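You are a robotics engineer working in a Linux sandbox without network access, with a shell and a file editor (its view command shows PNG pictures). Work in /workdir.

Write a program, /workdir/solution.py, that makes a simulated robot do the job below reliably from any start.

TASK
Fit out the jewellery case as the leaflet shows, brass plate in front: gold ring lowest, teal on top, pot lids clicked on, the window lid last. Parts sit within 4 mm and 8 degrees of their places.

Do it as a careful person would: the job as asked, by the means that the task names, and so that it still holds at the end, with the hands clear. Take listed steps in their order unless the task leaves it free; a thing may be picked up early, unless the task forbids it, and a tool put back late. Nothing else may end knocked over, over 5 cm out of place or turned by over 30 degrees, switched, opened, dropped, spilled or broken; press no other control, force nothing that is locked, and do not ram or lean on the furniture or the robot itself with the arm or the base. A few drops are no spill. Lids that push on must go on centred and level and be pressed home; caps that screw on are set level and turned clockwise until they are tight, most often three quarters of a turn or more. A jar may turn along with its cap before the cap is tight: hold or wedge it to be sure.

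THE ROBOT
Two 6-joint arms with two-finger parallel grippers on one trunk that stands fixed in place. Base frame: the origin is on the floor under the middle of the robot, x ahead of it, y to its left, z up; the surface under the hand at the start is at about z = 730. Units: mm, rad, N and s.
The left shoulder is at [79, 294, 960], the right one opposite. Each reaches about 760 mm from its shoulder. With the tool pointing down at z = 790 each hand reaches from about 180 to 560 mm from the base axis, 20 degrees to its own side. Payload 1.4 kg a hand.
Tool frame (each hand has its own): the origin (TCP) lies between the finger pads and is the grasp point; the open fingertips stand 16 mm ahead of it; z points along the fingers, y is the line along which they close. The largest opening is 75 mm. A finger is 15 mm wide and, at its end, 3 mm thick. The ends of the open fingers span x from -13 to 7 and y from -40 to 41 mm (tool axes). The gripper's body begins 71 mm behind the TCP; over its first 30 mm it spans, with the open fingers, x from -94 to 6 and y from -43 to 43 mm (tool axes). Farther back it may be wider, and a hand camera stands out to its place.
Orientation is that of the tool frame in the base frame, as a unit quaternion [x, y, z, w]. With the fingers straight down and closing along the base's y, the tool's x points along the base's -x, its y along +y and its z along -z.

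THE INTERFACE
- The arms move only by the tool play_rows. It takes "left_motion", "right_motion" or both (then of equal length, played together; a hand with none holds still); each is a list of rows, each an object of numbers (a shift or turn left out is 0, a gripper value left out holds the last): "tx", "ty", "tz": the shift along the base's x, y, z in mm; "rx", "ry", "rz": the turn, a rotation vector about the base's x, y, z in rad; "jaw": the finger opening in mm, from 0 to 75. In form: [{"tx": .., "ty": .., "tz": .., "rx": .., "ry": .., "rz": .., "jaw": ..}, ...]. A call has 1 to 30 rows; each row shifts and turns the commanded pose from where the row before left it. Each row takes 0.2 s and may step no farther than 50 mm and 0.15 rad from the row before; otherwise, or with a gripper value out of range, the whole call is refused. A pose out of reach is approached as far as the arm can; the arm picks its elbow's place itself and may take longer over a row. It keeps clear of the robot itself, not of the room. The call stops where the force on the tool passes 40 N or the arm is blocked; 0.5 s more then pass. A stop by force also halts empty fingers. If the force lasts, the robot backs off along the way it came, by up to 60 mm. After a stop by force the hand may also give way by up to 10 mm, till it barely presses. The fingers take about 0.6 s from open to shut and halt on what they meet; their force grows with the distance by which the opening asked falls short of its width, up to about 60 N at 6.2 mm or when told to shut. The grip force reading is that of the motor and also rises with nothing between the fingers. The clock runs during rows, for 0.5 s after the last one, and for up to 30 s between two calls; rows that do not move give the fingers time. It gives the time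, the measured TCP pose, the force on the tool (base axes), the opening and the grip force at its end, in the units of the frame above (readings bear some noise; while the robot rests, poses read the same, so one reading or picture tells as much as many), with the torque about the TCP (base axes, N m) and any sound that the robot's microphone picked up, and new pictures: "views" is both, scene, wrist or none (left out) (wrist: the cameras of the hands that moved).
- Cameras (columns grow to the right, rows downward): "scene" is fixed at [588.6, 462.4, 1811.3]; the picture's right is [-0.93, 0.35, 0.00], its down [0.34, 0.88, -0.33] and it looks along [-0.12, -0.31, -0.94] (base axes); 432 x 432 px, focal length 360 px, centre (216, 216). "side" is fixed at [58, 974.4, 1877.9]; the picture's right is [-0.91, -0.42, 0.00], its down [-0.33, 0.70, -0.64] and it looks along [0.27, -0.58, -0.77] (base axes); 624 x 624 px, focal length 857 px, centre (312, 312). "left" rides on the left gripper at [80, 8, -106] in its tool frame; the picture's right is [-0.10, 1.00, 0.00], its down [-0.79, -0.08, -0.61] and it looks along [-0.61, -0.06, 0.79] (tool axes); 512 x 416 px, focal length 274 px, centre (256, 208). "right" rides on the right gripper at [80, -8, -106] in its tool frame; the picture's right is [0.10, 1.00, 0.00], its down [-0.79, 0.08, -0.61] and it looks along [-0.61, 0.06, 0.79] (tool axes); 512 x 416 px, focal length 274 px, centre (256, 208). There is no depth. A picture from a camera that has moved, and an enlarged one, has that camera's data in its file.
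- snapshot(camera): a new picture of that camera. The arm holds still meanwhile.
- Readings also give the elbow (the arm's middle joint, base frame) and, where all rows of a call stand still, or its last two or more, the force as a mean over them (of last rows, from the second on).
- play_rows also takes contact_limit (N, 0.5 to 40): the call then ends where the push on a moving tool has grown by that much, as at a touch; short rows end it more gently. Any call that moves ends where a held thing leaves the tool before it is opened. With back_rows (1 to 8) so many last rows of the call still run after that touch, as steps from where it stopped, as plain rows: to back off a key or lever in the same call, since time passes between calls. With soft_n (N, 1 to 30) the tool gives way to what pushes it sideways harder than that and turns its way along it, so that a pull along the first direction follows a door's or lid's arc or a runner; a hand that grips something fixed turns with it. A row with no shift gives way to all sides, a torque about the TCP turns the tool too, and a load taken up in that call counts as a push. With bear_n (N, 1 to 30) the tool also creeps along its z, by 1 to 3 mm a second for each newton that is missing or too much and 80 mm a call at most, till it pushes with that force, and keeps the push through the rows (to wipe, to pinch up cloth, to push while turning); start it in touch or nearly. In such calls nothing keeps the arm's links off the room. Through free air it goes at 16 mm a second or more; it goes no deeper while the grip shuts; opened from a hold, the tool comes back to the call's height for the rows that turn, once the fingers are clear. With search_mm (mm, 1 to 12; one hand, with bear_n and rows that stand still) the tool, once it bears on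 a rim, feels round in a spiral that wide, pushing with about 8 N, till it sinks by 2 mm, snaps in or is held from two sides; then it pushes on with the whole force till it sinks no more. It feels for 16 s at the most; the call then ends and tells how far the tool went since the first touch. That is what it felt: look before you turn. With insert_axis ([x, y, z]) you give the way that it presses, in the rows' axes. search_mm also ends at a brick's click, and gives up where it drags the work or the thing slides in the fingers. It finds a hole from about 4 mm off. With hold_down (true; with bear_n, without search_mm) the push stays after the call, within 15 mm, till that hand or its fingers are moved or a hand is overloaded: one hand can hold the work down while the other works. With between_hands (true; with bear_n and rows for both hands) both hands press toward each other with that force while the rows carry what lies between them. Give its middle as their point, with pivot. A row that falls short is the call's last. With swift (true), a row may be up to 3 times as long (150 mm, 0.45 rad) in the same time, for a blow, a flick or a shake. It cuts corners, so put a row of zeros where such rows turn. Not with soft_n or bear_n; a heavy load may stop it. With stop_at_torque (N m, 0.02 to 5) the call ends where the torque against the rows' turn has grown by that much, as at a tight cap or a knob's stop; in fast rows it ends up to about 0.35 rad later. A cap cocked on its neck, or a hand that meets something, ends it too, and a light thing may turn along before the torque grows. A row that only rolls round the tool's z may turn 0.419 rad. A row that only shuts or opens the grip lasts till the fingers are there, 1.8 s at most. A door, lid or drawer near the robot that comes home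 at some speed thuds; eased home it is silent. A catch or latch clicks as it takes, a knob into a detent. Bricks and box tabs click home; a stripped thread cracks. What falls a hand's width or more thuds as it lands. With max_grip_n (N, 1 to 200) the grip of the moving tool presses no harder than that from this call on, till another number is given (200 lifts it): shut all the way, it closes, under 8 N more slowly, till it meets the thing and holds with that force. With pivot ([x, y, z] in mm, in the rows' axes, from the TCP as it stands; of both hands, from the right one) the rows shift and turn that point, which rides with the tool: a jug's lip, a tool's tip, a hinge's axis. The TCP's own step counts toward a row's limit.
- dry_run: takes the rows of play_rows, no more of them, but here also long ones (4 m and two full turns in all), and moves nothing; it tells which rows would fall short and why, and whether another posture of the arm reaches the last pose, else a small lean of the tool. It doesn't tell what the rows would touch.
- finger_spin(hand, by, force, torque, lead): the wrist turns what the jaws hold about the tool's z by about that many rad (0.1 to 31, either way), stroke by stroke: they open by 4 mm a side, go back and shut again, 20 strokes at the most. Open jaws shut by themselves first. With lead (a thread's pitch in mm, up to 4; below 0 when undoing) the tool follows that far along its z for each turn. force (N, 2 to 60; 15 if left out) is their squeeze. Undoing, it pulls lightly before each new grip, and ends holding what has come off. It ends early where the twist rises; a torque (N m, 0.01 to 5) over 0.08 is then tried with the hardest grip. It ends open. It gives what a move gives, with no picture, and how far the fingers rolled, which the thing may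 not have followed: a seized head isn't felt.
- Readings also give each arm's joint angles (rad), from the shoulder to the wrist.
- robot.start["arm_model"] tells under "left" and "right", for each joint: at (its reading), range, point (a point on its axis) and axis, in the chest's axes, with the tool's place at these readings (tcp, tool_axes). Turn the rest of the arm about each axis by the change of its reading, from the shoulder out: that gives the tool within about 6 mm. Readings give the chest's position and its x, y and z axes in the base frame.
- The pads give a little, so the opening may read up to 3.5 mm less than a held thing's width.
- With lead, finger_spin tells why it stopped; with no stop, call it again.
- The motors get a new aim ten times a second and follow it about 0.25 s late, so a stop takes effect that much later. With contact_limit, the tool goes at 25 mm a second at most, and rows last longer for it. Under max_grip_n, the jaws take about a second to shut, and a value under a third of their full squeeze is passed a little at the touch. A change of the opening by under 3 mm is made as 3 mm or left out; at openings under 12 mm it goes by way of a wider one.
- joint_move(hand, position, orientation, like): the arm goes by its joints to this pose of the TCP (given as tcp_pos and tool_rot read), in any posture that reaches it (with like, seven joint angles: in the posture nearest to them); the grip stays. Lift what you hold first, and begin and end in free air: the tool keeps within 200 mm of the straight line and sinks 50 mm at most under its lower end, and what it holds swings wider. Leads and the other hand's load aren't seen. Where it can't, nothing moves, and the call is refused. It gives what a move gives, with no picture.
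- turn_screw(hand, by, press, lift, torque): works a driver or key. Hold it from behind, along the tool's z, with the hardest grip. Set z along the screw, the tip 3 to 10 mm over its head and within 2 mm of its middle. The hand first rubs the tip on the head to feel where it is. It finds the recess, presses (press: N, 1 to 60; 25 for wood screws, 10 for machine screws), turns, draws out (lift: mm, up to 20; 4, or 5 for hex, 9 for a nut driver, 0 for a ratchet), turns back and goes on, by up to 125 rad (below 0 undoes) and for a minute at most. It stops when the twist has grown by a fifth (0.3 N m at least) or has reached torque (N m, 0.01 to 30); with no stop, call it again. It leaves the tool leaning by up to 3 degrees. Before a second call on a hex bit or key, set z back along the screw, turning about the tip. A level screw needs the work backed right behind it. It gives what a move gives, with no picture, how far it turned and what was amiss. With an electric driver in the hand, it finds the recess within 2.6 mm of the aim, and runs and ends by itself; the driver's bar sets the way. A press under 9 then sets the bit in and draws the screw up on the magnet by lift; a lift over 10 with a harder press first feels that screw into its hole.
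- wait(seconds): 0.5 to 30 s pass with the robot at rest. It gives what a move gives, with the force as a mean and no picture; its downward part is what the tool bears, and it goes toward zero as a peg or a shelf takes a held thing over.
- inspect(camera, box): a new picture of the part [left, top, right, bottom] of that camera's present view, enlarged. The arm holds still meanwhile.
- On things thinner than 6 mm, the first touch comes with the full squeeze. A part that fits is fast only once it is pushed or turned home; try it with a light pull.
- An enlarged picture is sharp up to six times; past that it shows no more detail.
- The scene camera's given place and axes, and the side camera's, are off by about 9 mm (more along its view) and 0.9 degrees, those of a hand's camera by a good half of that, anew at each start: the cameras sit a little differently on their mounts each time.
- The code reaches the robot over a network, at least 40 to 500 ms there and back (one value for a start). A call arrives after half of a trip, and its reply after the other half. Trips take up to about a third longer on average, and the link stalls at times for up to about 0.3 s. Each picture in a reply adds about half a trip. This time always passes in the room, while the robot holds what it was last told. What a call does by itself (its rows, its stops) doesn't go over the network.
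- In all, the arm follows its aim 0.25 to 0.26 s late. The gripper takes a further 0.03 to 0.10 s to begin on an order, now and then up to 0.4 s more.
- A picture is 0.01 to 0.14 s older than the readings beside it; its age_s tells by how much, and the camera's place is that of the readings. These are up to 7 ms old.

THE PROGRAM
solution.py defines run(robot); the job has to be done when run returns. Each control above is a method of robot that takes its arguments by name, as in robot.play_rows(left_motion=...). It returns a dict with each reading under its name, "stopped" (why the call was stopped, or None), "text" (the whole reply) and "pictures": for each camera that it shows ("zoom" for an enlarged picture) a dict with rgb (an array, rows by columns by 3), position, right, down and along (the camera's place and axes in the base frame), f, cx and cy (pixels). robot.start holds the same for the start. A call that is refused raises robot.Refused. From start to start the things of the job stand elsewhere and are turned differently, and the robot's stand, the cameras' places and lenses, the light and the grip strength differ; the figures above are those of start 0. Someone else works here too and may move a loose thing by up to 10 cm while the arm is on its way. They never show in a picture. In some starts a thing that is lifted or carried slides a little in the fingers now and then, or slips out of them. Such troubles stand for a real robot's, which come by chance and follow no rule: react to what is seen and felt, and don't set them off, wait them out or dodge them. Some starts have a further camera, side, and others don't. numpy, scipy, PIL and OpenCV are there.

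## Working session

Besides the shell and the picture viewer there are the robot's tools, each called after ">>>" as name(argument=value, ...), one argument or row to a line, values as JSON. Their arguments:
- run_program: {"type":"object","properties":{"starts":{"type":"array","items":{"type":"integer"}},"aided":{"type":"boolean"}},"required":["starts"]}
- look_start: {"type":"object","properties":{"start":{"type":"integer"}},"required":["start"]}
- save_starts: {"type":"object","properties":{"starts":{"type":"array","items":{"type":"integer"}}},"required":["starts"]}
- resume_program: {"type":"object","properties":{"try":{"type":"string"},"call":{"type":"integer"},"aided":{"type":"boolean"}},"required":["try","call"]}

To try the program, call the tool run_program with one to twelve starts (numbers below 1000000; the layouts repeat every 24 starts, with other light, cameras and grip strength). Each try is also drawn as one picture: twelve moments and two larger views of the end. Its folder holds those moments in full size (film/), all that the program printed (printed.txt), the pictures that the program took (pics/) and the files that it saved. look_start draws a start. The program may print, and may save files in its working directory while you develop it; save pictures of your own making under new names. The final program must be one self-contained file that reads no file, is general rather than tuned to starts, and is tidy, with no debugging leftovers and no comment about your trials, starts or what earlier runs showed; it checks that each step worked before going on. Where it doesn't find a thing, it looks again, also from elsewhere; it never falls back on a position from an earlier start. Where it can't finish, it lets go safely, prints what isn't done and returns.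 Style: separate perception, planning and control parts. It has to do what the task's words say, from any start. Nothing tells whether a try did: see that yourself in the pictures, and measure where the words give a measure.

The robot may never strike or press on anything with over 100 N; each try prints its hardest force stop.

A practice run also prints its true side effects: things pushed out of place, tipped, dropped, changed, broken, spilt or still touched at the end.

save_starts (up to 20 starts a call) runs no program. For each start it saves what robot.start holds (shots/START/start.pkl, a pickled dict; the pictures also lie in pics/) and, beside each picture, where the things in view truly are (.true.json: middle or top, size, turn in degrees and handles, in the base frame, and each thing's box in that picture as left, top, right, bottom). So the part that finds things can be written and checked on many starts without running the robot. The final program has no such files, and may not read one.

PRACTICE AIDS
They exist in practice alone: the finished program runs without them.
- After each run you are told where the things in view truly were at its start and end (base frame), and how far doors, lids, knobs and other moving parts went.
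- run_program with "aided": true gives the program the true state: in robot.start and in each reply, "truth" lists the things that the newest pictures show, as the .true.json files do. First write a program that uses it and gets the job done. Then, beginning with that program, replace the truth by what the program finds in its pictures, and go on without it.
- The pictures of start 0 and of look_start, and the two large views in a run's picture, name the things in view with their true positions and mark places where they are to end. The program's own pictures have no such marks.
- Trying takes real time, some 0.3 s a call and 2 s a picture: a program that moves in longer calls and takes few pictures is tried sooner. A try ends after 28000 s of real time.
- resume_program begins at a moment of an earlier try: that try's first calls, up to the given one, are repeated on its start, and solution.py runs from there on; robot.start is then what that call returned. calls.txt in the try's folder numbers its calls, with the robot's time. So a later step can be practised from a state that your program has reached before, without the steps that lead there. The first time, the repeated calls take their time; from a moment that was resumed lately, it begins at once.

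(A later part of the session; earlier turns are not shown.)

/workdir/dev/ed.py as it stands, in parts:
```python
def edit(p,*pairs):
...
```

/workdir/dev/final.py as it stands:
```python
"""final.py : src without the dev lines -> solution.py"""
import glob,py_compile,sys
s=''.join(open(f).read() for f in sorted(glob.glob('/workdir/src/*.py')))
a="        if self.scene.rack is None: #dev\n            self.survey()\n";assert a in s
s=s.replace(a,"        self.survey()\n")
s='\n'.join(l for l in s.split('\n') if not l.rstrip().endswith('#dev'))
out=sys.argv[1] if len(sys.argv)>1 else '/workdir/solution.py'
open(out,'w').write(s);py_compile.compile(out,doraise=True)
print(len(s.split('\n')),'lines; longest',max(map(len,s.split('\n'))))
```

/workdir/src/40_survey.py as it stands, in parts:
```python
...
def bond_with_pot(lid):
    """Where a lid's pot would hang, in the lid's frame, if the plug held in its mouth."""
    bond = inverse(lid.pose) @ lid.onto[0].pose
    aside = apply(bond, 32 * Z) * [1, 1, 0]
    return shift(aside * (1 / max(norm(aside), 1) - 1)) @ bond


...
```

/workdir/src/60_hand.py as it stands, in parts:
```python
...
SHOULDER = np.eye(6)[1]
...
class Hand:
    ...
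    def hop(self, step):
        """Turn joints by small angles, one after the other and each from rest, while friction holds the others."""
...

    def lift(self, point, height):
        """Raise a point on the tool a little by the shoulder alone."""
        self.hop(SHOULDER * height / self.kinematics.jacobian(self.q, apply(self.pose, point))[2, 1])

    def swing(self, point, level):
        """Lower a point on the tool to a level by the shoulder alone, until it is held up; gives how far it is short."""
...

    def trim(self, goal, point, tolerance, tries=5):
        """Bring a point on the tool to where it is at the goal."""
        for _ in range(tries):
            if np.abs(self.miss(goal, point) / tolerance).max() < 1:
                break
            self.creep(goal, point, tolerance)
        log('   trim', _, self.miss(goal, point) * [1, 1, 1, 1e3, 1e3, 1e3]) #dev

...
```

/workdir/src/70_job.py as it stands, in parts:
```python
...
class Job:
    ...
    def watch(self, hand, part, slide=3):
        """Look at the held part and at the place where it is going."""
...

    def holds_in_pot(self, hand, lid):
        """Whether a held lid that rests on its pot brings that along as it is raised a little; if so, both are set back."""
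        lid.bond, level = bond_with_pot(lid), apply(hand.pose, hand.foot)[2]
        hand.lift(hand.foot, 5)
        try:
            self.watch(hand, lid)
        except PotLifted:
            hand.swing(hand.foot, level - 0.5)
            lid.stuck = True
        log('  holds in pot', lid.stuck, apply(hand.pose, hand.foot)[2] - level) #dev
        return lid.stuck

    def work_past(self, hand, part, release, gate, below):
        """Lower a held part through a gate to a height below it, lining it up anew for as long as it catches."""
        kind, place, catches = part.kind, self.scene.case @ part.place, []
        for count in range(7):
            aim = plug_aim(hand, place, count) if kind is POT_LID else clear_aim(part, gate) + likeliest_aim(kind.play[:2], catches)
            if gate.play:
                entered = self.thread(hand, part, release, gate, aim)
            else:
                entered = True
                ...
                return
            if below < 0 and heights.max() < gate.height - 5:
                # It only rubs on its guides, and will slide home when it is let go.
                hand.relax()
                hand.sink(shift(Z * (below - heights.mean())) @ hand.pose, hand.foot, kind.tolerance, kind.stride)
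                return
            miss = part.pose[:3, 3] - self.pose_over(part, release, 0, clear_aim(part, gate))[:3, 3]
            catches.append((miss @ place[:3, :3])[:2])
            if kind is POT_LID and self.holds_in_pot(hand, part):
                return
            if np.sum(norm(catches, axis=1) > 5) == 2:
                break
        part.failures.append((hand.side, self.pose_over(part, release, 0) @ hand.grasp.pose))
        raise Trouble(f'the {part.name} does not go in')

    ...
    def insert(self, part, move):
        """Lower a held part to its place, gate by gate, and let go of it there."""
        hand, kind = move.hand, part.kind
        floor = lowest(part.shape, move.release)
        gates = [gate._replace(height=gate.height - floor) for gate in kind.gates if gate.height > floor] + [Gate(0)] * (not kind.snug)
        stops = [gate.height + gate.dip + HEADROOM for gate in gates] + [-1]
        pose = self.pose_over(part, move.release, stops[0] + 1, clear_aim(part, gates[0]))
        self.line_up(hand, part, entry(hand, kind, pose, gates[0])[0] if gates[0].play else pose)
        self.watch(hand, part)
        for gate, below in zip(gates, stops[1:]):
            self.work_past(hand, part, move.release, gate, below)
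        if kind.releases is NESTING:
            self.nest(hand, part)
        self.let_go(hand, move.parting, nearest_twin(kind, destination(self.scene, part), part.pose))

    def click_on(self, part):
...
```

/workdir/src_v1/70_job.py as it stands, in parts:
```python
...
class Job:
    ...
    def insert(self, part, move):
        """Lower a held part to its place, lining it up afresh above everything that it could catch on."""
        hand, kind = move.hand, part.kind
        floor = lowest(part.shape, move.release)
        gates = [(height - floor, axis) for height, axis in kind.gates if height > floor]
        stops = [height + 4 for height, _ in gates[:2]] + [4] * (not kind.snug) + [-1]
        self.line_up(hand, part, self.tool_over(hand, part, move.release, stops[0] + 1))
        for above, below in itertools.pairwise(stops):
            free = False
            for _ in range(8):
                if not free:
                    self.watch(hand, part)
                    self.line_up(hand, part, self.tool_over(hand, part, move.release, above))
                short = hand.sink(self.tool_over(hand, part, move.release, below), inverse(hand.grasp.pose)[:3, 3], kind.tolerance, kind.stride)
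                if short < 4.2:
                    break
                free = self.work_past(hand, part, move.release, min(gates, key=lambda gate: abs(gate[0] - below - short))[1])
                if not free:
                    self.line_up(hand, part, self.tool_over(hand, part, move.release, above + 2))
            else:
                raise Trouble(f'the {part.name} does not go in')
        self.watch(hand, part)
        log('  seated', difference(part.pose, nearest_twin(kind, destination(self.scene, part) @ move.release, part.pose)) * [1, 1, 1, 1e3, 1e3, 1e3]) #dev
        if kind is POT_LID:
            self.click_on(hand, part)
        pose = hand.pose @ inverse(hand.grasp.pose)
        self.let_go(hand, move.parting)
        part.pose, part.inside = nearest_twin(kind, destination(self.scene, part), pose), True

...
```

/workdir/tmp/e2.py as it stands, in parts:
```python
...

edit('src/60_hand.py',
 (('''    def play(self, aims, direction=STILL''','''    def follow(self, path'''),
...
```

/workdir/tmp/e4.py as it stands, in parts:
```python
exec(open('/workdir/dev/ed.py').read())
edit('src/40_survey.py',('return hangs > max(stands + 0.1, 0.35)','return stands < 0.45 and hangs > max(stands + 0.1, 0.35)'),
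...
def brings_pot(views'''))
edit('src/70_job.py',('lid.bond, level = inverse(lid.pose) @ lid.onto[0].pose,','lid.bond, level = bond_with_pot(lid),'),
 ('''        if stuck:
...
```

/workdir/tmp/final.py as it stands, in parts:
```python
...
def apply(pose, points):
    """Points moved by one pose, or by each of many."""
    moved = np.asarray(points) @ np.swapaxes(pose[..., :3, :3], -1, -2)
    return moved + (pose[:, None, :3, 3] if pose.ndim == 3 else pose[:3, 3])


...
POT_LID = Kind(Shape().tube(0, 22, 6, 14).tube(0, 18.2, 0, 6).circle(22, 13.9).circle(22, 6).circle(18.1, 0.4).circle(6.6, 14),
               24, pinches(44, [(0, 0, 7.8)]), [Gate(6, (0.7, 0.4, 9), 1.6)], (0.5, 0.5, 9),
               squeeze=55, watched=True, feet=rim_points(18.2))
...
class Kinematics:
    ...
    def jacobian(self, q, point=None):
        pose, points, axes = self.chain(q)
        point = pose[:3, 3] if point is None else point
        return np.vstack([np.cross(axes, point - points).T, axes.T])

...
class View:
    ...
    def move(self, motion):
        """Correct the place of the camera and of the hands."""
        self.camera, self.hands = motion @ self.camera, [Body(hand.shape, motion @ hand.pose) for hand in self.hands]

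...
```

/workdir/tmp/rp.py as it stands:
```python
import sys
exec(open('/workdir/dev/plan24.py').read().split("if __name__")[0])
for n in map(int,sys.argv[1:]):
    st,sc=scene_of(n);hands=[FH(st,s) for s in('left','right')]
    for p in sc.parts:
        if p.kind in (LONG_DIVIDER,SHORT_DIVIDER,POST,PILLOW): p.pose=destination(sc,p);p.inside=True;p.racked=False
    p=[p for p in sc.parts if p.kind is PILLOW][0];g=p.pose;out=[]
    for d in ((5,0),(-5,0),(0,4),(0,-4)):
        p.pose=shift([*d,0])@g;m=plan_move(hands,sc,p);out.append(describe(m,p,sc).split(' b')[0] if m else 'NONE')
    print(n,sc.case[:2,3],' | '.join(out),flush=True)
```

```bash
cd /workdir && cat > tmp/e5.py <<'EOF'
exec(open('/workdir/dev/ed.py').read())
edit('src/60_hand.py',(('''    def lift(self, point, height):''','''    def trim(self'''),
'''    def swing(self, point, level, sense=1):
        """Lower (sense -1: raise) a point on the tool to a level by the shoulder alone, until it is held up; gives how far it is short."""
        for extra in (0, 0.004, 0.009):
            here = apply(self.pose, point)
            if sense * (here[2] - level) < 1.2:
                break
            self.hop(SHOULDER * ((level - here[2]) / self.kinematics.jacobian(self.q, here)[2, 1] + sense * extra))
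        return sense * (apply(self.pose, point)[2] - level)

'''))
edit('src/70_job.py',(('''    def holds_in_pot(self''','''    def work_past(self'''),
'''    def ease_off(self, hand, lid):
        """Raise a held lid a little from its pot, and watch whether that comes along."""
        lid.bond = bond_with_pot(lid)
        hand.swing(hand.foot, apply(hand.pose, hand.foot)[2] + 4.8, -1)
        self.watch(hand, lid)

    def set_back(self, hand, lid):
        """Lower a held lid until the pot that has come along with it stands again."""
        lifted = (lid.pose @ lid.bond - lid.onto[0].pose)[2, 3]
        hand.swing(hand.foot, apply(hand.pose, hand.foot)[2] - lifted - 0.5)
        lid.stuck = True
        print(f'The {lid.name} holds in its pot.')

'''),
('''            if kind is POT_LID and self.holds_in_pot(hand, part):
                return
''','''            if kind is POT_LID:
                self.ease_off(hand, part)
'''),
('''        for gate, below in zip(gates, stops[1:]):
            self.work_past(hand, part, move.release, gate, below)
''','''        try:
            for gate, below in zip(gates, stops[1:]):
                self.work_past(hand, part, move.release, gate, below)
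        except PotLifted:
            self.set_back(hand, part)
'''))
EOF
python3 tmp/e5.py; python3 dev/final.py && python3 dev/lint.py; (timeout 100 python3 tmp/rp.py 1 5 17 > tmp/rp0.txt 2>&1 &  timeout 100 python3 tmp/rp.py 4 19 22 > tmp/rp1.txt 2>&1; wait); cat tmp/rp0.txt tmp/rp1.txt; diff <(cat src_v6/70_job.py) src/70_job.py | grep '^[<>]' | cut -c1-170
```

```text
2607 lines; longest 160
undefined set()
attrs {'halt', 'parting', 'dip', '_replace'}
unused []
1 [545.  30.] R w44 o48 s33/34 mis14 h12 t16 c13.3 | R w44 o48 s38/38 mis8 h0 t8 c20.2 | R w44 o48 s38/38 mis8 h6 t8 c15.3 | R w44 o48 s26/27 mis14 h12 t16 c15.0
5 [595. 130.] L w44 o48 s36/38 mis20 h12 t24 c23.8 | NONE | L w44 o48 s51/52 mis14 h12 t16 c35.4 | L w44 o48 s51/52 mis14 h12 t16 c35.9
17 [595.  88.] L w44 o48 s48/50 mis20 h18 t24 c32.1 | NONE | NONE | NONE
4 [545.  80.] L w44 o54 s33/34 mis14 h6 t16 c14.5 | L w44 o48 s38/40 mis8 h6 t16 c25.1 | L w44 o48 s33/34 mis14 h6 t16 c17.0 | L w44 o48 s33/34 mis14 h6 t16 c17.5
19 [605. 118.] L w44 o48 s42/44 mis20 h18 t24 c32.2 | NONE | NONE | NONE
22 [594. 125.] L w44 o48 s36/38 mis20 h12 t24 c24.0 | NONE | L w44 o48 s51/52 mis14 h12 t16 c34.0 | L w44 o48 s51/52 mis14 h12 t16 c34.4
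>         if part.bond is not None and brings_pot(views[1:] or views, part, self.scene):
>             raise PotLifted(f'the {part.name} does not come off its pot')
<         if part.kind is POT_LID and slide > 3 and brings_pot(views[1:], part, scene):
<             raise PotLifted(f'the {part.name} does not come off its pot')
<             self.travel(hand, hover_over(part.pose @ move.start @ move.grasp.pose), jaw=75, look=True)
>             self.travel(hand, look_over(hand, part.pose @ move.start @ move.grasp.pose, part), jaw=75, look=True)
<         hand.go(straight(hand.pose, shift(Z * rise) @ tool), speed=14)
>         over = hover_over(tool)
>         across = straight(hand.pose, over) if norm((over - hand.pose)[:2, 3]) > 12 else [hand.pose]
>         hand.go(across + straight(across[-1], shift(Z * rise) @ tool), speed=14)
>                 self.spot(view, part, 18)
>     def ease_off(self, hand, lid):
>         """Raise a held lid a little from its pot, and watch whether that comes along."""
>         lid.bond = bond_with_pot(lid)
>         hand.swing(hand.foot, apply(hand.pose, hand.foot)[2] + 4.8, -1)
>         self.watch(hand, lid)
> 
>     def set_back(self, hand, lid):
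>         """Lower a held lid until the pot that has come along with it stands again."""
>         lifted = (lid.pose @ lid.bond - lid.onto[0].pose)[2, 3]
>         hand.swing(hand.foot, apply(hand.pose, hand.foot)[2] - lifted - 0.5)
>         lid.stuck = True
>         print(f'The {lid.name} holds in its pot.')
> 
>             if kind is POT_LID:
>                 self.ease_off(hand, part)
<         for gate, below in zip(gates, stops[1:]):
<             self.work_past(hand, part, move.release, gate, below)
>         try:
>             for gate, below in zip(gates, stops[1:]):
>                 self.work_past(hand, part, move.release, gate, below)
>         except PotLifted:
>             self.set_back(hand, part)
<                 raise Trouble(f'no arm can take the {part.name} to its place')
>                 raise NoWay(f'no arm can take the {part.name} to its place')
<     def put_pot_back(self, hand):
<         """Put a pot that hangs on the held lid back into its seat."""
<         parts, lid, pot = self.scene.parts, hand.load, hand.load.onto[0]
>     def reseat_pot(self, lid, holder=None):
>         """Bring a pot with its lid on into its seat, from the hand that holds the lid or from where it has come down."""
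>         parts, pot = self.scene.parts, lid.onto[0]
<         both.pose = lid.pose @ inverse(LIDDED)
<         hand.load, hand.grasp = both, hand.grasp._replace(pose=LIDDED @ hand.grasp.pose)
>         both.pose, both.inside = lid.pose @ (lid.bond if holder else inverse(LIDDED)), not holder
>         if holder:
>             holder.load, holder.grasp = both, holder.grasp._replace(pose=inverse(lid.bond) @ holder.grasp.pose)
<     def recover(self, trouble):
<         """After a step that went wrong: draw the hands up, and look for what has been lost."""
>     def recover(self, trouble, part):
>         """After a step with a part that went wrong: draw the hands up, and look for what has been lost."""
>         if isinstance(trouble, NoWay) and not part.inside and not any(hand.grasp for hand in self.hands):
>             self.search(self.nearest_hand(part.pose[:3, 3]), part)
<             self.put_pot_back(next(hand for hand in self.hands if hand.grasp))
>             holder = next(hand for hand in self.hands if hand.grasp)
>             self.reseat_pot(holder.load, holder)
<         if error < GOOD or self.hands[0].snapped or (part.kind is POT_LID and is_plugged(self.scene, part)):
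<             return True
<         return error < 1.1 and (error < GOOD + 0.1 * part.repairs or not plan_move(self.hands, self.scene, part))
>         return error < GOOD or (error < 1.1 and (error < GOOD + 0.1 * part.repairs or not plan_move(self.hands, self.scene, part)))
> 
>     def close_pot(self, lid):
>         """Press home a lid that has been laid on its pot, and reseat a pot that has been lifted; tells whether the lid is on."""
>         pot, stuck = lid.onto[0], lid.stuck
>         self.examine(lid)
>         if stuck and not lies_square(self.scene, lid):
>             pot.pose = shift((lid.pose - pot.pose)[:3, 3] * [1, 1, 0]) @ pot.pose
>         lid.bond, lid.stuck = bond_with_pot(lid), False
>         if not (self.hands[0].snapped or stuck or lies_square(self.scene, lid)) or not self.click_on(lid):
>             return False
>         if stuck:
>             self.reseat_pot(lid)
>         return True
<                     self.recover(trouble)
>                     self.recover(trouble, part)
<                     if self.may_stay(part) and (part.kind is not POT_LID or self.click_on(part)):
>                     if self.close_pot(part) if part.kind is POT_LID else self.may_stay(part):
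```

```bash
cd /workdir && python3 dev/final.py && python3 dev/lint.py; wc -l solution.py; grep -n "def look_over" -A32 solution.py
```

```text
2607 lines; longest 160
undefined set()
attrs {'_replace', 'halt', 'dip', 'parting'}
unused []
2606 solution.py
1559:def look_over(hand, tool, part):
1560-    """The hover pose over a tool pose, drawn back where the tool leans so much that its camera would look past the part."""
1561-    back, pose = -unit(tool[:3, 2] * [1, 1, 0]), hover_over(tool)
1562-    for _ in range(5):
1563-        _, down, along = apply(inverse(pose @ hand.calibration.mount), apply(part.pose, part.shape.hull)).T
1564-        farther = hover_over(shift(15 * back) @ pose)
1565-        if part.kind.radius > 50 or (down > -0.72 * along).all() or hand.kinematics.solve(farther)[1] < 0.05 or farther[2, 3] > pose[2, 3] + 1:
1566-            break
1567-        pose = farther
1568-    return pose
1569-
1570-
1571-def order_by_reach(hands, scene):
1572-    """Within the leaflet's step for the soft parts and the post, take the near ones first: they are in the way of the far."""
1573-    slots = [k for k, part in enumerate(scene.parts) if part.kind in (POST, PILLOW, ROLL)]
1574-    places = [part.place for part in scene.parts if part.kind is ROLL]
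1575-    ordered = sorted((scene.parts[k] for k in slots), key=lambda part: min(norm(part.pose[:3, 3] - hand.kinematics.base) for hand in hands))
1576-    for k, part in zip(slots, ordered):
1577-        scene.parts[k], part.place = part, places.pop(0) if part.kind is ROLL else part.place
1578-    rolls = [part for part in ordered if part.kind is ROLL]
1579-    rolls[-1].onto = rolls[:-1]
1580-
1581-
1582-def find_blocker(hands, scene, part):
1583-    """The loose part without which an arm could take this one, if there is any."""
1584-    loose = [other for other in scene.parts if other is not part and not other.inside and other.kind.radius < 50 and other.pose is not None]
1585-    loose.sort(key=lambda other: norm(other.pose[:3, 3] - part.pose[:3, 3]))
1586-    trial = copy.copy(scene)
1587-    for count, other in enumerate(loose[:5], 1):
1588-        trial.parts = [each for each in scene.parts if each not in loose[:count]]
1589-        if plan_move(hands, trial, part):
1590-            return other
1591-    return None
```

```bash
cd /workdir && cat src/70_job.py
```

```text
# ============================================================================ the job

# The scores from which a fit counts where little or some else could be mistaken for the part.
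FAINT, SURE = 0.3, 0.42

# The share of the allowed error within which a part is left alone.
GOOD = 0.72

# A part is lined up this far over a gate.
HEADROOM = 3.2


class Job:
    """Looks, picks, places and checks, one part after the other."""

    def __init__(self, robot):
        self.hands = [Hand(robot, side) for side in ('left', 'right')]
        self.hands[1].partner, self.hands[0].partner = self.hands
        self.scene = Scene(standing(400, 130, MAT))
        self.busy, self.helper, self.done = set(self.hands), None, []

    # ------------------------------------------------------------------ moving about

    def travel(self, hand, goal, **options):
        """Take a hand, and the part that it holds, to a tool pose; the other hand gets out of the way first."""
        for other in self.busy - {hand}:
            self.park(other)
        self.busy.add(hand)
        hand.travel(route(hand, goal, self.scene, hand.cargo), **options)

    def park(self, hand):
        side = np.sign(hand.kinematics.base[1])
        hand.travel(route(hand, shift([250, side * 560, 1000]) @ tool_axes(side * 0.9, 0.1), self.scene))
        self.busy.discard(hand)
        self.helper = None

    def look_from(self, hand, q, jaw=75):
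        self.travel(hand, hand.kinematics.pose(q), jaw=jaw, look=True)
        return hand.view()

    def nearest_hand(self, point):
        return min(self.hands, key=lambda hand: norm(point - hand.kinematics.base))

    # ------------------------------------------------------------------ finding things

    def sight_case(self, hand, guess, reach, swing):
        """Add what the hand's camera sees of the empty case and of the fingers to the calibration."""
        view = hand.view()
        fingers, case = find_fingers(view, hand), find_case(view, guess, reach, swing)
        log('  sight', hand.side, round(fingers.support * 100), round(case.support * 100), case.count, difference(case.pose, self.scene.case)[:3]) #dev
        if fingers.support > 0.5:
            hand.calibration.finger_sightings.append(sighting_of(hand, view, fingers, [0.3] * 3 + [0.002] * 3))
        if case.support < 0.5 or case.count < 150:
            return False
        hand.calibration.case_sightings.append(sighting_of(hand, view, case, [0.4] * 3 + [0.0015] * 3))
        self.scene.place_case(calibrate([each.calibration for each in self.hands], case.pose if reach > 100 else self.scene.case))
        return True

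    def calibrate(self, hand, spots, reach):
        """Find the case by looking at some spots, then learn the arm's errors from views of it."""
        known = []
        for spot in spots:
            q, _ = lookout(hand, self.scene, spot + grid(span(reach / 2, reach / 2), span(reach, reach), [30]), known, MAT + 170)
            if q is not None:
                known.append(self.look_from(hand, q))
                if self.sight_case(hand, standing(*spot, yaw_of(self.scene.case)), reach + 30, 0.4 if self.scene.disturbed else 0.2):
                    break
        else:
            raise CaseLost('the case was not found')
        for count, q in enumerate(calibration_tour(hand, self.scene, 6)):
            self.look_from(hand, q, jaw=(55, 35, 75)[count % 3])
            self.sight_case(hand, self.scene.case, 30 if count < 2 else 15, 0.1 * (count < 2))
        log('  strain', hand.side, hand.calibration.strain(self.scene.case), np.mean(hand.calibration.deviations ** 2) * 6, np.abs(hand.calibration.deviations).max(), norm(hand.calibration.misses(self.scene.case), axis=1)) #dev
        if len(hand.calibration.case_sightings) < 4 or hand.calibration.strain(self.scene.case) > 25:
            raise CaseLost(f'the {hand.side} camera did not see the case stay in one place')

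    def scan(self, hand, spots, views, enough, most):
        """Take further views of some spots for as long as they add enough."""
        for _ in range(most):
            q, gain = lookout(hand, self.scene, spots, views)
            log('  scan', hand.side, round(gain * 100)) #dev
            if gain < enough:
                break
            views.append(self.look_from(hand, q, jaw=0))

    def scan_table(self, hand, views, enough):
        spots = apply(self.table_area[0], grid(*(span(half, 45) for half in self.table_area[1]), [15]))
        mine = [self.nearest_hand(spot) is hand and not self.scene.within_case(shift(spot)) for spot in spots]
        self.scan(hand, spots[mine], views, enough, 5)

    @property
    def table_area(self):
        return self.scene.table @ shift([-40, -30, 0]), (230, 450)

    def look_round(self, attempts=3):
        """Calibrate both arms and take views of the table, all over again if the case is moved meanwhile."""
        (left, right), views = self.hands, []
        try:
            self.calibrate(left, [np.array([500, y, MAT]) for y in (130, 130, 280, 0, -150)], 150)
            self.scan_table(left, views, 0.05)
            self.calibrate(right, [self.scene.case[:3, 3]] * 3, 40)
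            self.scan_table(right, views, 0.05)
            return views
        except CaseLost:
            if attempts == 1:
                raise
        self.scene.disturbed = any(hand.calibration.case_sightings for hand in self.hands)
        for hand in self.hands:
            hand.calibration.case_sightings.clear()
        return self.look_round(attempts - 1)

    def survey(self):
        """Find every part."""
        scene, views = self.scene, self.look_round()
        model = Scene(scene.case)
        model.add_rack(np.eye(4))
        rack = model.loaded_rack()
        large, small = [rack, scene.parts[-1]], scene.parts[3:-1]
        for swing in (0.1, 0.5, np.pi):
            large = find_parts(views, scene, large, self.table_area, swing)
            if rack.pose is not None and scene.rack is None:
                scene.add_rack(rack.pose)
            small = find_parts(views, scene, small, self.table_area)
            if not large + small:
                keep('survey', views, scene.bodies()) #dev
                return order_by_reach(self.hands, scene)
            for hand in self.hands[::-1]:
                self.scan_table(hand, views, 0.008)
        raise Trouble('not found: ' + ', '.join(part.name for part in large + small))

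    def search(self, hand, part):
        """Find a part, or the rack with it, that is not where it was: first round there, then all over the table."""
        thing = self.scene.loaded_rack() if part.racked else part
        scene = self.scene.without_rack() if part.racked else self.scene
        last, views = thing.pose, [hand.view()]
        spots = apply(surroundings(last)[0], grid(span(120, 40), span(120, 40), [15]))
        for each in [None] * 3 + self.hands:
            if each:
                self.scan_table(each, views, 0.03)
            else:
                self.scan(hand, spots, views, 0.01, 1)
            if not find_parts(views, scene, [thing], self.table_area if each else surroundings(last), anywhere=True):
                keep('found ' + part.name, views[-3:], [thing.body]) #dev
                return self.scene.move_rack(thing.pose) if part.racked else None
            thing.pose = last
        raise Trouble(f'the {part.name} was not found again')

    def spot(self, view, part, reach, swing=0.2, enough=SURE):
        """Look for a loose part near where it was last seen; tells whether it is there."""
        if part.racked:
            score, fit = locate(view, self.scene.loaded_rack(), self.scene.rack.pose, reach, [], swing / 3, GLARE)
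            log('  rack', round(score * 100), fit.count, difference(fit.pose, self.scene.rack.pose) * [1, 1, 1, 57, 57, 57]) #dev
            if score > enough:
                self.scene.move_rack(fit.pose)
            return score > enough
        score, fit = locate(view, part, part.pose, reach, self.scene.bodies(but=part), swing, GLARE)
        log('  spot', part.name, round(score * 100), fit.count, difference(fit.pose, part.pose) * [1, 1, 1, 57, 57, 57]) #dev
        if score > enough:
            part.pose = nearest_twin(part.kind, fit.pose, part.pose)
        return score > enough

    def spot_neighbours(self, view, part, offset):
        """Bring the things near a part up to date; they were thought to be off by about the same offset, or have been moved."""
        scene = self.scene
        for other in scene.parts:
            near = other is not part and not other.inside and other.kind.radius < 50 and norm(other.pose[:2, 3] - part.pose[:2, 3]) < 200
            if near and view.sees(apply(shift(offset) @ other.pose, other.shape.core), scene.bodies(but=other), 10).mean() > 0.8:
                last = other.pose
                if not self.spot(view, other, 8 + norm(offset)) and find_parts([view], scene, [other], surroundings(last)):
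                    other.pose = last

    def tell_round_side(self, part):
        """Look at a lying roll from one end, since from above its round side looks like its flat one."""
        if part.kind is ROLL and tilt_of(part.pose) > 1:
            hand, q = end_view(self.hands, self.scene, part)
            self.look_from(hand, q)
            view, others = hand.closeup(apply(part.pose, 18 * Z), 160), self.scene.bodies(but=part)
            _, fit = locate(view, part, part.pose, 22, others, 0.2, GLARE)
            finds = [locate(view, part, fit.pose @ turn(X * angle, 18 * Z), 4, others, 0.05, GLARE) for angle in (0, np.pi)]
            score, fit = max(finds, key=lambda find: find[0])
            log('  round side', [round(100 * find[0]) for find in finds]) #dev
            keep('side ' + part.name, [view], [Body(part.shape, fit.pose)]) #dev
            if score > SURE:
                part.pose = fit.pose

    def sure_case(self, views, others, but, reach):
        """The case's pose in some views; where they show too little of it, the last one."""
        fit = fit_case(views, self.scene, others, but, reach)
        log('  case', round(fit.support * 100), fit.count, difference(fit.pose, self.scene.case) * [1, 1, 1, 1e3, 1e3, 1e3]) #dev
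        if fit.count < 80:
            return self.scene.case
        if fit.support < 0.35:
            keep('lost case', views, [Body(CASE, fit.pose)]) #dev
            raise CaseLost('the case is not where it was')
        return fit.pose

    def search_case(self):
        """Find the case again with a free hand's camera."""
        scene, known = self.scene, []
        spots = apply(scene.case, grid(span(120, 60), span(150, 75), [40]))
        for hand in [hand for hand in self.hands if not hand.grasp] * 2:
            q, _ = lookout(hand, scene, spots, known, MAT + 170)
            if q is not None:
                known.append(self.look_from(hand, q))
                fit = find_case(known[-1], scene.case, 110, 0.4, scene.filled_case())
                log('  search case', round(fit.support * 100), fit.count, difference(fit.pose, scene.case)) #dev
                if fit.support > 0.45 and fit.count > 150:
                    scene.move_case(standing(*fit.pose[:2, 3], scene.table[2, 3], np.arctan2(fit.pose[1, 0], fit.pose[0, 0])))
                    return

    def call_helper(self, hand, part):
        """Have the other hand's camera watch the held part, if it can get there."""
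        helper = hand.partner
        q = watch_post(helper, hand, self.scene, part, shift(Z * part.kind.gates[0].height) @ nearest_twin(part.kind, destination(self.scene, part), part.pose))
        log('  helper', None if q is None else (helper.kinematics.pose(q) @ helper.calibration.mount)[:3, 3] - part.pose[:3, 3]) #dev
        if q is not None:
            self.busy.add(helper)
            helper.travel(route(helper, helper.kinematics.pose(q), self.scene), jaw=75)
            self.helper = helper

    def watch_load(self, hand, views, part, slide):
        """Bring the grip up to date; tells how far the part has slid in it."""
        guess = hand.pose @ inverse(hand.grasp.pose)
        score, fit = fit_load(views, part, hand.pose, guess, self.scene.bodies(but=part), slide)
        step = difference(inverse(hand.pose) @ fit.pose, inverse(hand.grasp.pose))
        log('  load', round(score * 100), fit.count, step * [1, 1, 1, 1e3, 1e3, 1e3], 'gap', hand.gap) #dev
        part.pose = fit.pose if score > FAINT else guess
        hand.grasp = hand.grasp._replace(pose=inverse(part.pose) @ hand.pose)
        if part.bond is not None and brings_pot(views[1:] or views, part, self.scene):
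            raise PotLifted(f'the {part.name} does not come off its pot')
        return max(norm(step[:3]), 40 * norm(step[3:]))

    def watch(self, hand, part, slide=3):
        """Look at the held part and at the place where it is going."""
        scene, part.pose = self.scene, hand.pose @ inverse(hand.grasp.pose)
        views = [hand.view(), hand.closeup(apply(hand.pose, [12, 0, 22]))] if part.kind.radius < 50 else [hand.view()]
        scene.move_case(self.sure_case(views, [part.body], part, 12 if slide > 3 else 3))
        if self.helper:
            view = self.helper.closeup(apply(part.pose, 10 * Z), 2 * part.kind.radius + 110)
            view.hands.append(hand.body)
            view.move(scene.case @ inverse(self.sure_case([view], [part.body], part, 12)))
            view.hands[1] = hand.body
            views.append(view)
        slid = self.watch_load(hand, views, part, slide)
        for other in part.onto:
            fit = refine(views[1:], other.shape, other.pose, belief([0.7, 0.7, 0.4, 0.01, 0.01, 0.02]), scene.bodies(but=other), reaches=(6, 4, 3))
            log('  onto', round(fit.support * 100), fit.count, difference(fit.pose, other.pose) * [1, 1, 1, 1e3, 1e3, 1e3]) #dev
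            other.pose = fit.pose
        keep('watch ' + part.name, views, scene.bodies()) #dev
        return slid

    # ------------------------------------------------------------------ taking and placing

    def approach(self, part, aside):
        """Bring the best hand over a part and make sure where that is; gives the move to be made."""
        self.tell_round_side(part)
        for count in range(6):
            move = plan_move(self.hands, self.scene, part, aside=aside)
            if not move:
                return None
            log(' plan', part.name, describe(move, part, self.scene)) #dev
            hand, before = move.hand, part.pose
            self.travel(hand, look_over(hand, part.pose @ move.start @ move.grasp.pose, part), jaw=75, look=True)
            if part.inside:
                return move
            if self.spot(hand.view(), part, 22):
                self.spot_neighbours(hand.view(), part, part.pose[:3, 3] - before[:3, 3])
                keep('hover ' + part.name, [hand.view()], self.scene.bodies()) #dev
            else:
                keep('gone ' + part.name, [hand.view()], self.scene.bodies()) #dev
< truncated lines 273-382 >
        """Lower a held lid until the pot that has come along with it stands again."""
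        lifted = (lid.pose @ lid.bond - lid.onto[0].pose)[2, 3]
        hand.swing(hand.foot, apply(hand.pose, hand.foot)[2] - lifted - 0.5)
        lid.stuck = True
        print(f'The {lid.name} holds in its pot.')

    def work_past(self, hand, part, release, gate, below):
        """Lower a held part through a gate to a height below it, lining it up anew for as long as it catches."""
        kind, place, catches = part.kind, self.scene.case @ part.place, []
        for count in range(7):
            aim = plug_aim(hand, place, count) if kind is POT_LID else clear_aim(part, gate) + likeliest_aim(kind.play[:2], catches)
            if gate.play:
                entered = self.thread(hand, part, release, gate, aim)
            else:
                entered = True
                if count:
                    self.line_up(hand, part, self.pose_over(part, release, gate.height + HEADROOM + 2, aim))
                    self.watch(hand, part)
                self.line_up(hand, part, self.pose_over(part, release, gate.height + HEADROOM, aim))
            if entered and not hand.snapped:
                hand.sink(self.pose_over(part, release, below, aim) @ hand.grasp.pose, hand.foot, kind.tolerance, kind.stride)
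            if hand.snapped:
                return
            self.watch(hand, part)
            heights = apply(part.pose, kind.feet)[:, 2] - self.pose_over(part, release, 0)[2, 3]
            log('  GATE', part.name, round(gate.height), 'try', count, 'to %.1f: %.1f %.1f' % (below, heights.mean(), heights.max()), difference(part.pose, self.pose_over(part, release, 0)) * [1, 1, 1, 1e3, 1e3, 1e3]) #dev
            if heights.mean() < max(below, 0) + kind.proud and (not gate.play or kind is POT_LID or heights.max() < gate.height - 0.7):
                return
            if below < 0 and heights.max() < gate.height - 5:
                # It only rubs on its guides, and will slide home when it is let go.
                hand.relax()
                hand.sink(shift(Z * (below - heights.mean())) @ hand.pose, hand.foot, kind.tolerance, kind.stride)
                return
            miss = part.pose[:3, 3] - self.pose_over(part, release, 0, clear_aim(part, gate))[:3, 3]
            catches.append((miss @ place[:3, :3])[:2])
            if kind is POT_LID:
                self.ease_off(hand, part)
            if np.sum(norm(catches, axis=1) > 5) == 2:
                break
        part.failures.append((hand.side, self.pose_over(part, release, 0) @ hand.grasp.pose))
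        raise Trouble(f'the {part.name} does not go in')

    def nest(self, hand, part):
        """Slide a tipped part along the floor, wriggling it, until its low edge lies against the wall of its seat."""
        def progress():
            return (part.pose - destination(self.scene, part))[:3, 3] @ onward

        onward = unit(part.pose[:3, 2] * [1, 1, 0])
        if progress() > 0.5 and lowest(part.shape, inverse(self.scene.case) @ part.pose) > FLOOR + 2:
            raise Trouble(f'the {part.name} has come down on the wall of its seat')
        hand.relax()
        for force in (3.2, 4.2):
            pushes = [(0, 0)] * 2 + [(0.3, 0), (0.6, 0), (0.8, 0), (1, 0)] + [(1, 0.4)] * 2 + [(1, -0.4)] * 2 + [(1, 0)] * 2
            hand.yield_to([force * (along * onward + across * np.cross(Z, onward)) - 2 * Z for along, across in pushes],
                          min(apply(part.pose, part.kind.feet), key=lambda foot: foot[2]))
            hand.relax()
            self.watch(hand, part)
            log('  NESTED along %.1f across %.1f' % (progress(), (part.pose - destination(self.scene, part))[:3, 3] @ np.cross(Z, onward))) #dev
            if progress() > -0.5:
                return

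    def insert(self, part, move):
        """Lower a held part to its place, gate by gate, and let go of it there."""
        hand, kind = move.hand, part.kind
        floor = lowest(part.shape, move.release)
        gates = [gate._replace(height=gate.height - floor) for gate in kind.gates if gate.height > floor] + [Gate(0)] * (not kind.snug)
        stops = [gate.height + gate.dip + HEADROOM for gate in gates] + [-1]
        pose = self.pose_over(part, move.release, stops[0] + 1, clear_aim(part, gates[0]))
        self.line_up(hand, part, entry(hand, kind, pose, gates[0])[0] if gates[0].play else pose)
        self.watch(hand, part)
        try:
            for gate, below in zip(gates, stops[1:]):
                self.work_past(hand, part, move.release, gate, below)
        except PotLifted:
            self.set_back(hand, part)
        if kind.releases is NESTING:
            self.nest(hand, part)
        self.let_go(hand, move.parting, nearest_twin(kind, destination(self.scene, part), part.pose))

    def click_on(self, part):
        """Press a pot lid with shut fingers, harder and harder, unless it has snapped on; tells whether it has."""
        for _ in range(2):
            if self.hands[0].snapped:
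                break
            hand, tool = plan_press(self.hands, self.scene, part)
            self.travel(hand, hover_over(tool), jaw=0, look=True)
            tool = inverse(part.pose) @ tool
            self.scene.move_case(self.sure_case([hand.view()], [], None, 12))
            tool = part.pose @ tool
            hand.go(straight(hand.pose, shift(9 * Z) @ tool), speed=14)
            hand.trim(shift(8 * Z) @ tool, Gripper.TIP * Z, [1.5, 1.5, 3, 0.05, 0.05, 0.1], 3)
            hand.sink(shift(-2 * Z) @ tool, Gripper.TIP * Z, [1.5, 1.5, 1, 0.05, 0.05, 0.1], 6)
            for _ in range(4):
                if not hand.snapped:
                    hand.press(5.5)
                    log('  pressed', hand.side, round(np.arccos(-tool[2, 2]) / DEG), hand.miss(tool, Gripper.TIP * Z)[:3], hand.force) #dev
            hand.rise()
        return self.hands[0].snapped

    # ------------------------------------------------------------------ checking

    def good_view(self, part, known=()):
        """A hand whose camera has been brought to where it shows a part well."""
        spots = apply(part.pose, part.shape.core[:6])
        for hand in self.busy if not known else ():
            if sight((hand.pose @ hand.calibration.mount)[None], spots, self.scene)[0].mean() > 0.85 and hand.gap > 70:
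                return hand
        options = [(hand, *lookout(hand, self.scene, spots, known)) for hand in self.hands]
        hand, q, _ = max(options, key=lambda option: option[2] * (1 + 0.5 * (option[0] in self.busy)))
        if q is None:
            raise Trouble(f'no camera can be brought to look at the {part.name}')
        self.look_from(hand, q)
        return hand

    def examine(self, part):
        """Look where a part has come to rest in the case, twice if it seems amiss; gives its error as a share of what is allowed."""
        scene, closeups = self.scene, []
        for _ in range(2):
            hand, before = self.good_view(part, closeups), scene.case
            views = [hand.view(), hand.closeup(apply(part.pose, 15 * Z), max(135, 2.4 * part.kind.radius))]
            scene.move_case(self.sure_case(views, [part.body], part, 8))
            for view in closeups:
                view.move(scene.case @ inverse(before))
            closeups.append(views[1])
            score, fit = fit_seated(closeups, part, scene)
            error = misplacement(scene, part, fit.pose)
            log(' examine', part.name, hand.side, round(score * 100), fit.count, difference(fit.pose, nearest_twin(part.kind, scene.case @ part.place, fit.pose)) * [1, 1, 1, 57, 57, 57], '%.2f' % error) #dev
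            keep('examine ' + part.name, views, scene.bodies(but=part) + [Body(part.shape, fit.pose)]) #dev
            if score > SURE and error < GOOD:
                break
        part.pose = fit.pose
        return error if score > FAINT else np.inf

    # ------------------------------------------------------------------ step by step

    def move_part(self, part, aside=False):
        """Make one move with a part: to its place or to a halt."""
        holder = next((hand for hand in self.hands if hand.grasp), None)
        if holder:
            part, aside = holder.load, aside or holder.load is not part
            move = plan_move(self.hands, self.scene, part, holder, aside)
        else:
            move = self.approach(part, aside)
        if not move:
            blocker = None if aside or holder else find_blocker(self.hands, self.scene, part)
            if not blocker:
                raise NoWay(f'no arm can take the {part.name} to its place')
            return self.move_part(blocker, aside=True)
        if not holder:
            self.pick(part, move)
        move = self.carry(part, move, aside)
        (self.put_down if move.halt else self.insert)(part, move)

    def reseat_pot(self, lid, holder=None):
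        """Bring a pot with its lid on into its seat, from the hand that holds the lid or from where it has come down."""
        parts, pot = self.scene.parts, lid.onto[0]
        both = Part(pot.name, LIDDED_POT, pot.colour, pot.place)
        both.pose, both.inside = lid.pose @ (lid.bond if holder else inverse(LIDDED)), not holder
        if holder:
            holder.load, holder.grasp = both, holder.grasp._replace(pose=inverse(lid.bond) @ holder.grasp.pose)
        self.scene.parts = [part for part in parts if part not in (lid, pot)] + [both]
        try:
            self.fit_in(both)
        finally:
            self.scene.parts = parts
            pot.pose, lid.pose, lid.inside = both.pose, both.pose @ LIDDED, True

    def find_lost(self, hand, part):
        """Find a part that has left the fingers, which may have dropped right into its place."""
        place = nearest_twin(part.kind, destination(self.scene, part), part.pose)
        if norm((part.pose - place)[:2, 3]) < 20:
            part.pose, part.inside = place, True
            part.inside = bool(np.isfinite(self.examine(part)))
        if not part.inside:
            self.search(hand, part)
            part.inside = self.scene.within_case(part.pose)

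    def recover(self, trouble, part):
        """After a step with a part that went wrong: draw the hands up, and look for what has been lost."""
        for hand in self.busy - {self.helper}:
            lost = hand.load if hand.grasp and not hand.holding else None
            if lost:
                lost.pose, hand.grasp, hand.load = hand.pose @ inverse(hand.grasp.pose), None, None
            elif not hand.grasp and hand.gap < 70:
                with contextlib.suppress(Blocked):
                    hand.set_jaw(hand.gap + 10)
            hand.rise()
            if lost:
                log('LOST', lost.name, lost.pose[:3, 3]) #dev
                self.find_lost(hand, lost)
        if isinstance(trouble, CaseLost):
            self.search_case()
        if isinstance(trouble, NoWay) and not part.inside and not any(hand.grasp for hand in self.hands):
            self.search(self.nearest_hand(part.pose[:3, 3]), part)
        if isinstance(trouble, PotLifted):
            holder = next(hand for hand in self.hands if hand.grasp)
            self.reseat_pot(holder.load, holder)

    def may_stay(self, part):
        """Whether a part in the case sits well, or well enough if it has been put right before or cannot be."""
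        error = self.examine(part)
        return error < GOOD or (error < 1.1 and (error < GOOD + 0.1 * part.repairs or not plan_move(self.hands, self.scene, part)))

    def close_pot(self, lid):
        """Press home a lid that has been laid on its pot, and reseat a pot that has been lifted; tells whether the lid is on."""
        pot, stuck = lid.onto[0], lid.stuck
        self.examine(lid)
        if stuck and not lies_square(self.scene, lid):
            pot.pose = shift((lid.pose - pot.pose)[:3, 3] * [1, 1, 0]) @ pot.pose
        lid.bond, lid.stuck = bond_with_pot(lid), False
        if not (self.hands[0].snapped or stuck or lies_square(self.scene, lid)) or not self.click_on(lid):
            return False
        if stuck:
            self.reseat_pot(lid)
        return True

    def fit_in(self, part):
        """Bring a part to its place and see that it is there, trying again where something goes wrong."""
        for hand in self.hands:
            hand.snapped = False
        trouble = None
        for _ in range(12):
            try:
                if trouble:
                    self.recover(trouble, part)
                    trouble = None
                if part.inside:
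                    if self.close_pot(part) if part.kind is POT_LID else self.may_stay(part):
                        return
                    part.repairs += 1
                self.move_part(part)
            except Trouble as caught:
                print(f'Trying again: {caught}.')
                log('TROUBLE', caught) #dev
                trouble = caught
        raise Trouble(f'the {part.name} could not be brought to its place ({trouble or "it does not sit right"})')

    def review(self, parts):
        """Look at some parts in the case again, and put right those that have been disturbed."""
        for part in parts:
            try:
                disturbed = self.examine(part) > 0.95
            except Trouble:
                disturbed = True
            if disturbed:
                self.fit_in(part)

    def do(self):
        parts = self.scene.parts
        if self.scene.rack is None: #dev
            self.survey()
        for part in parts:
            if part.inside: continue #dev
            checkpoint(self, part) #dev
            if part.kind is WINDOW_LID:
                top_ring = [other for other in parts if other.kind is RING][-1]
                self.review([other for other in parts if other.kind in (PILLOW, ROLL)] + [top_ring])
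            self.fit_in(part)
            if part.kind is ROLL:
                self.review(part.onto)
            self.done.append(part)

    def withdraw(self):
        """Set down whatever is still held, and take the hands away from the table."""
        for hand in self.hands:
            with contextlib.suppress(Trouble):
                if hand.holding:
                    hand.rise()
                    self.move_part(hand.load, aside=True)
            with contextlib.suppress(Trouble):
                if hand.grasp:
                    hand.sink(shift(-200 * Z) @ hand.pose, hand.foot, [2, 2, 1, 0.05, 0.05, 0.05], 7)
                    self.let_go(hand, release_opening(hand.grasp.width), hand.pose @ inverse(hand.grasp.pose))
        for hand in list(self.busy):
            with contextlib.suppress(Trouble):
                self.park(hand)


def run(robot):
    job = Job(robot)
    try:
        job.do()
    except (Trouble, robot.Refused) as trouble:
        print(f'Stopped: {trouble}.')
        print('Not done: ' + ', '.join(part.name for part in job.scene.parts if part not in job.done) + '.')
    job.withdraw()
```

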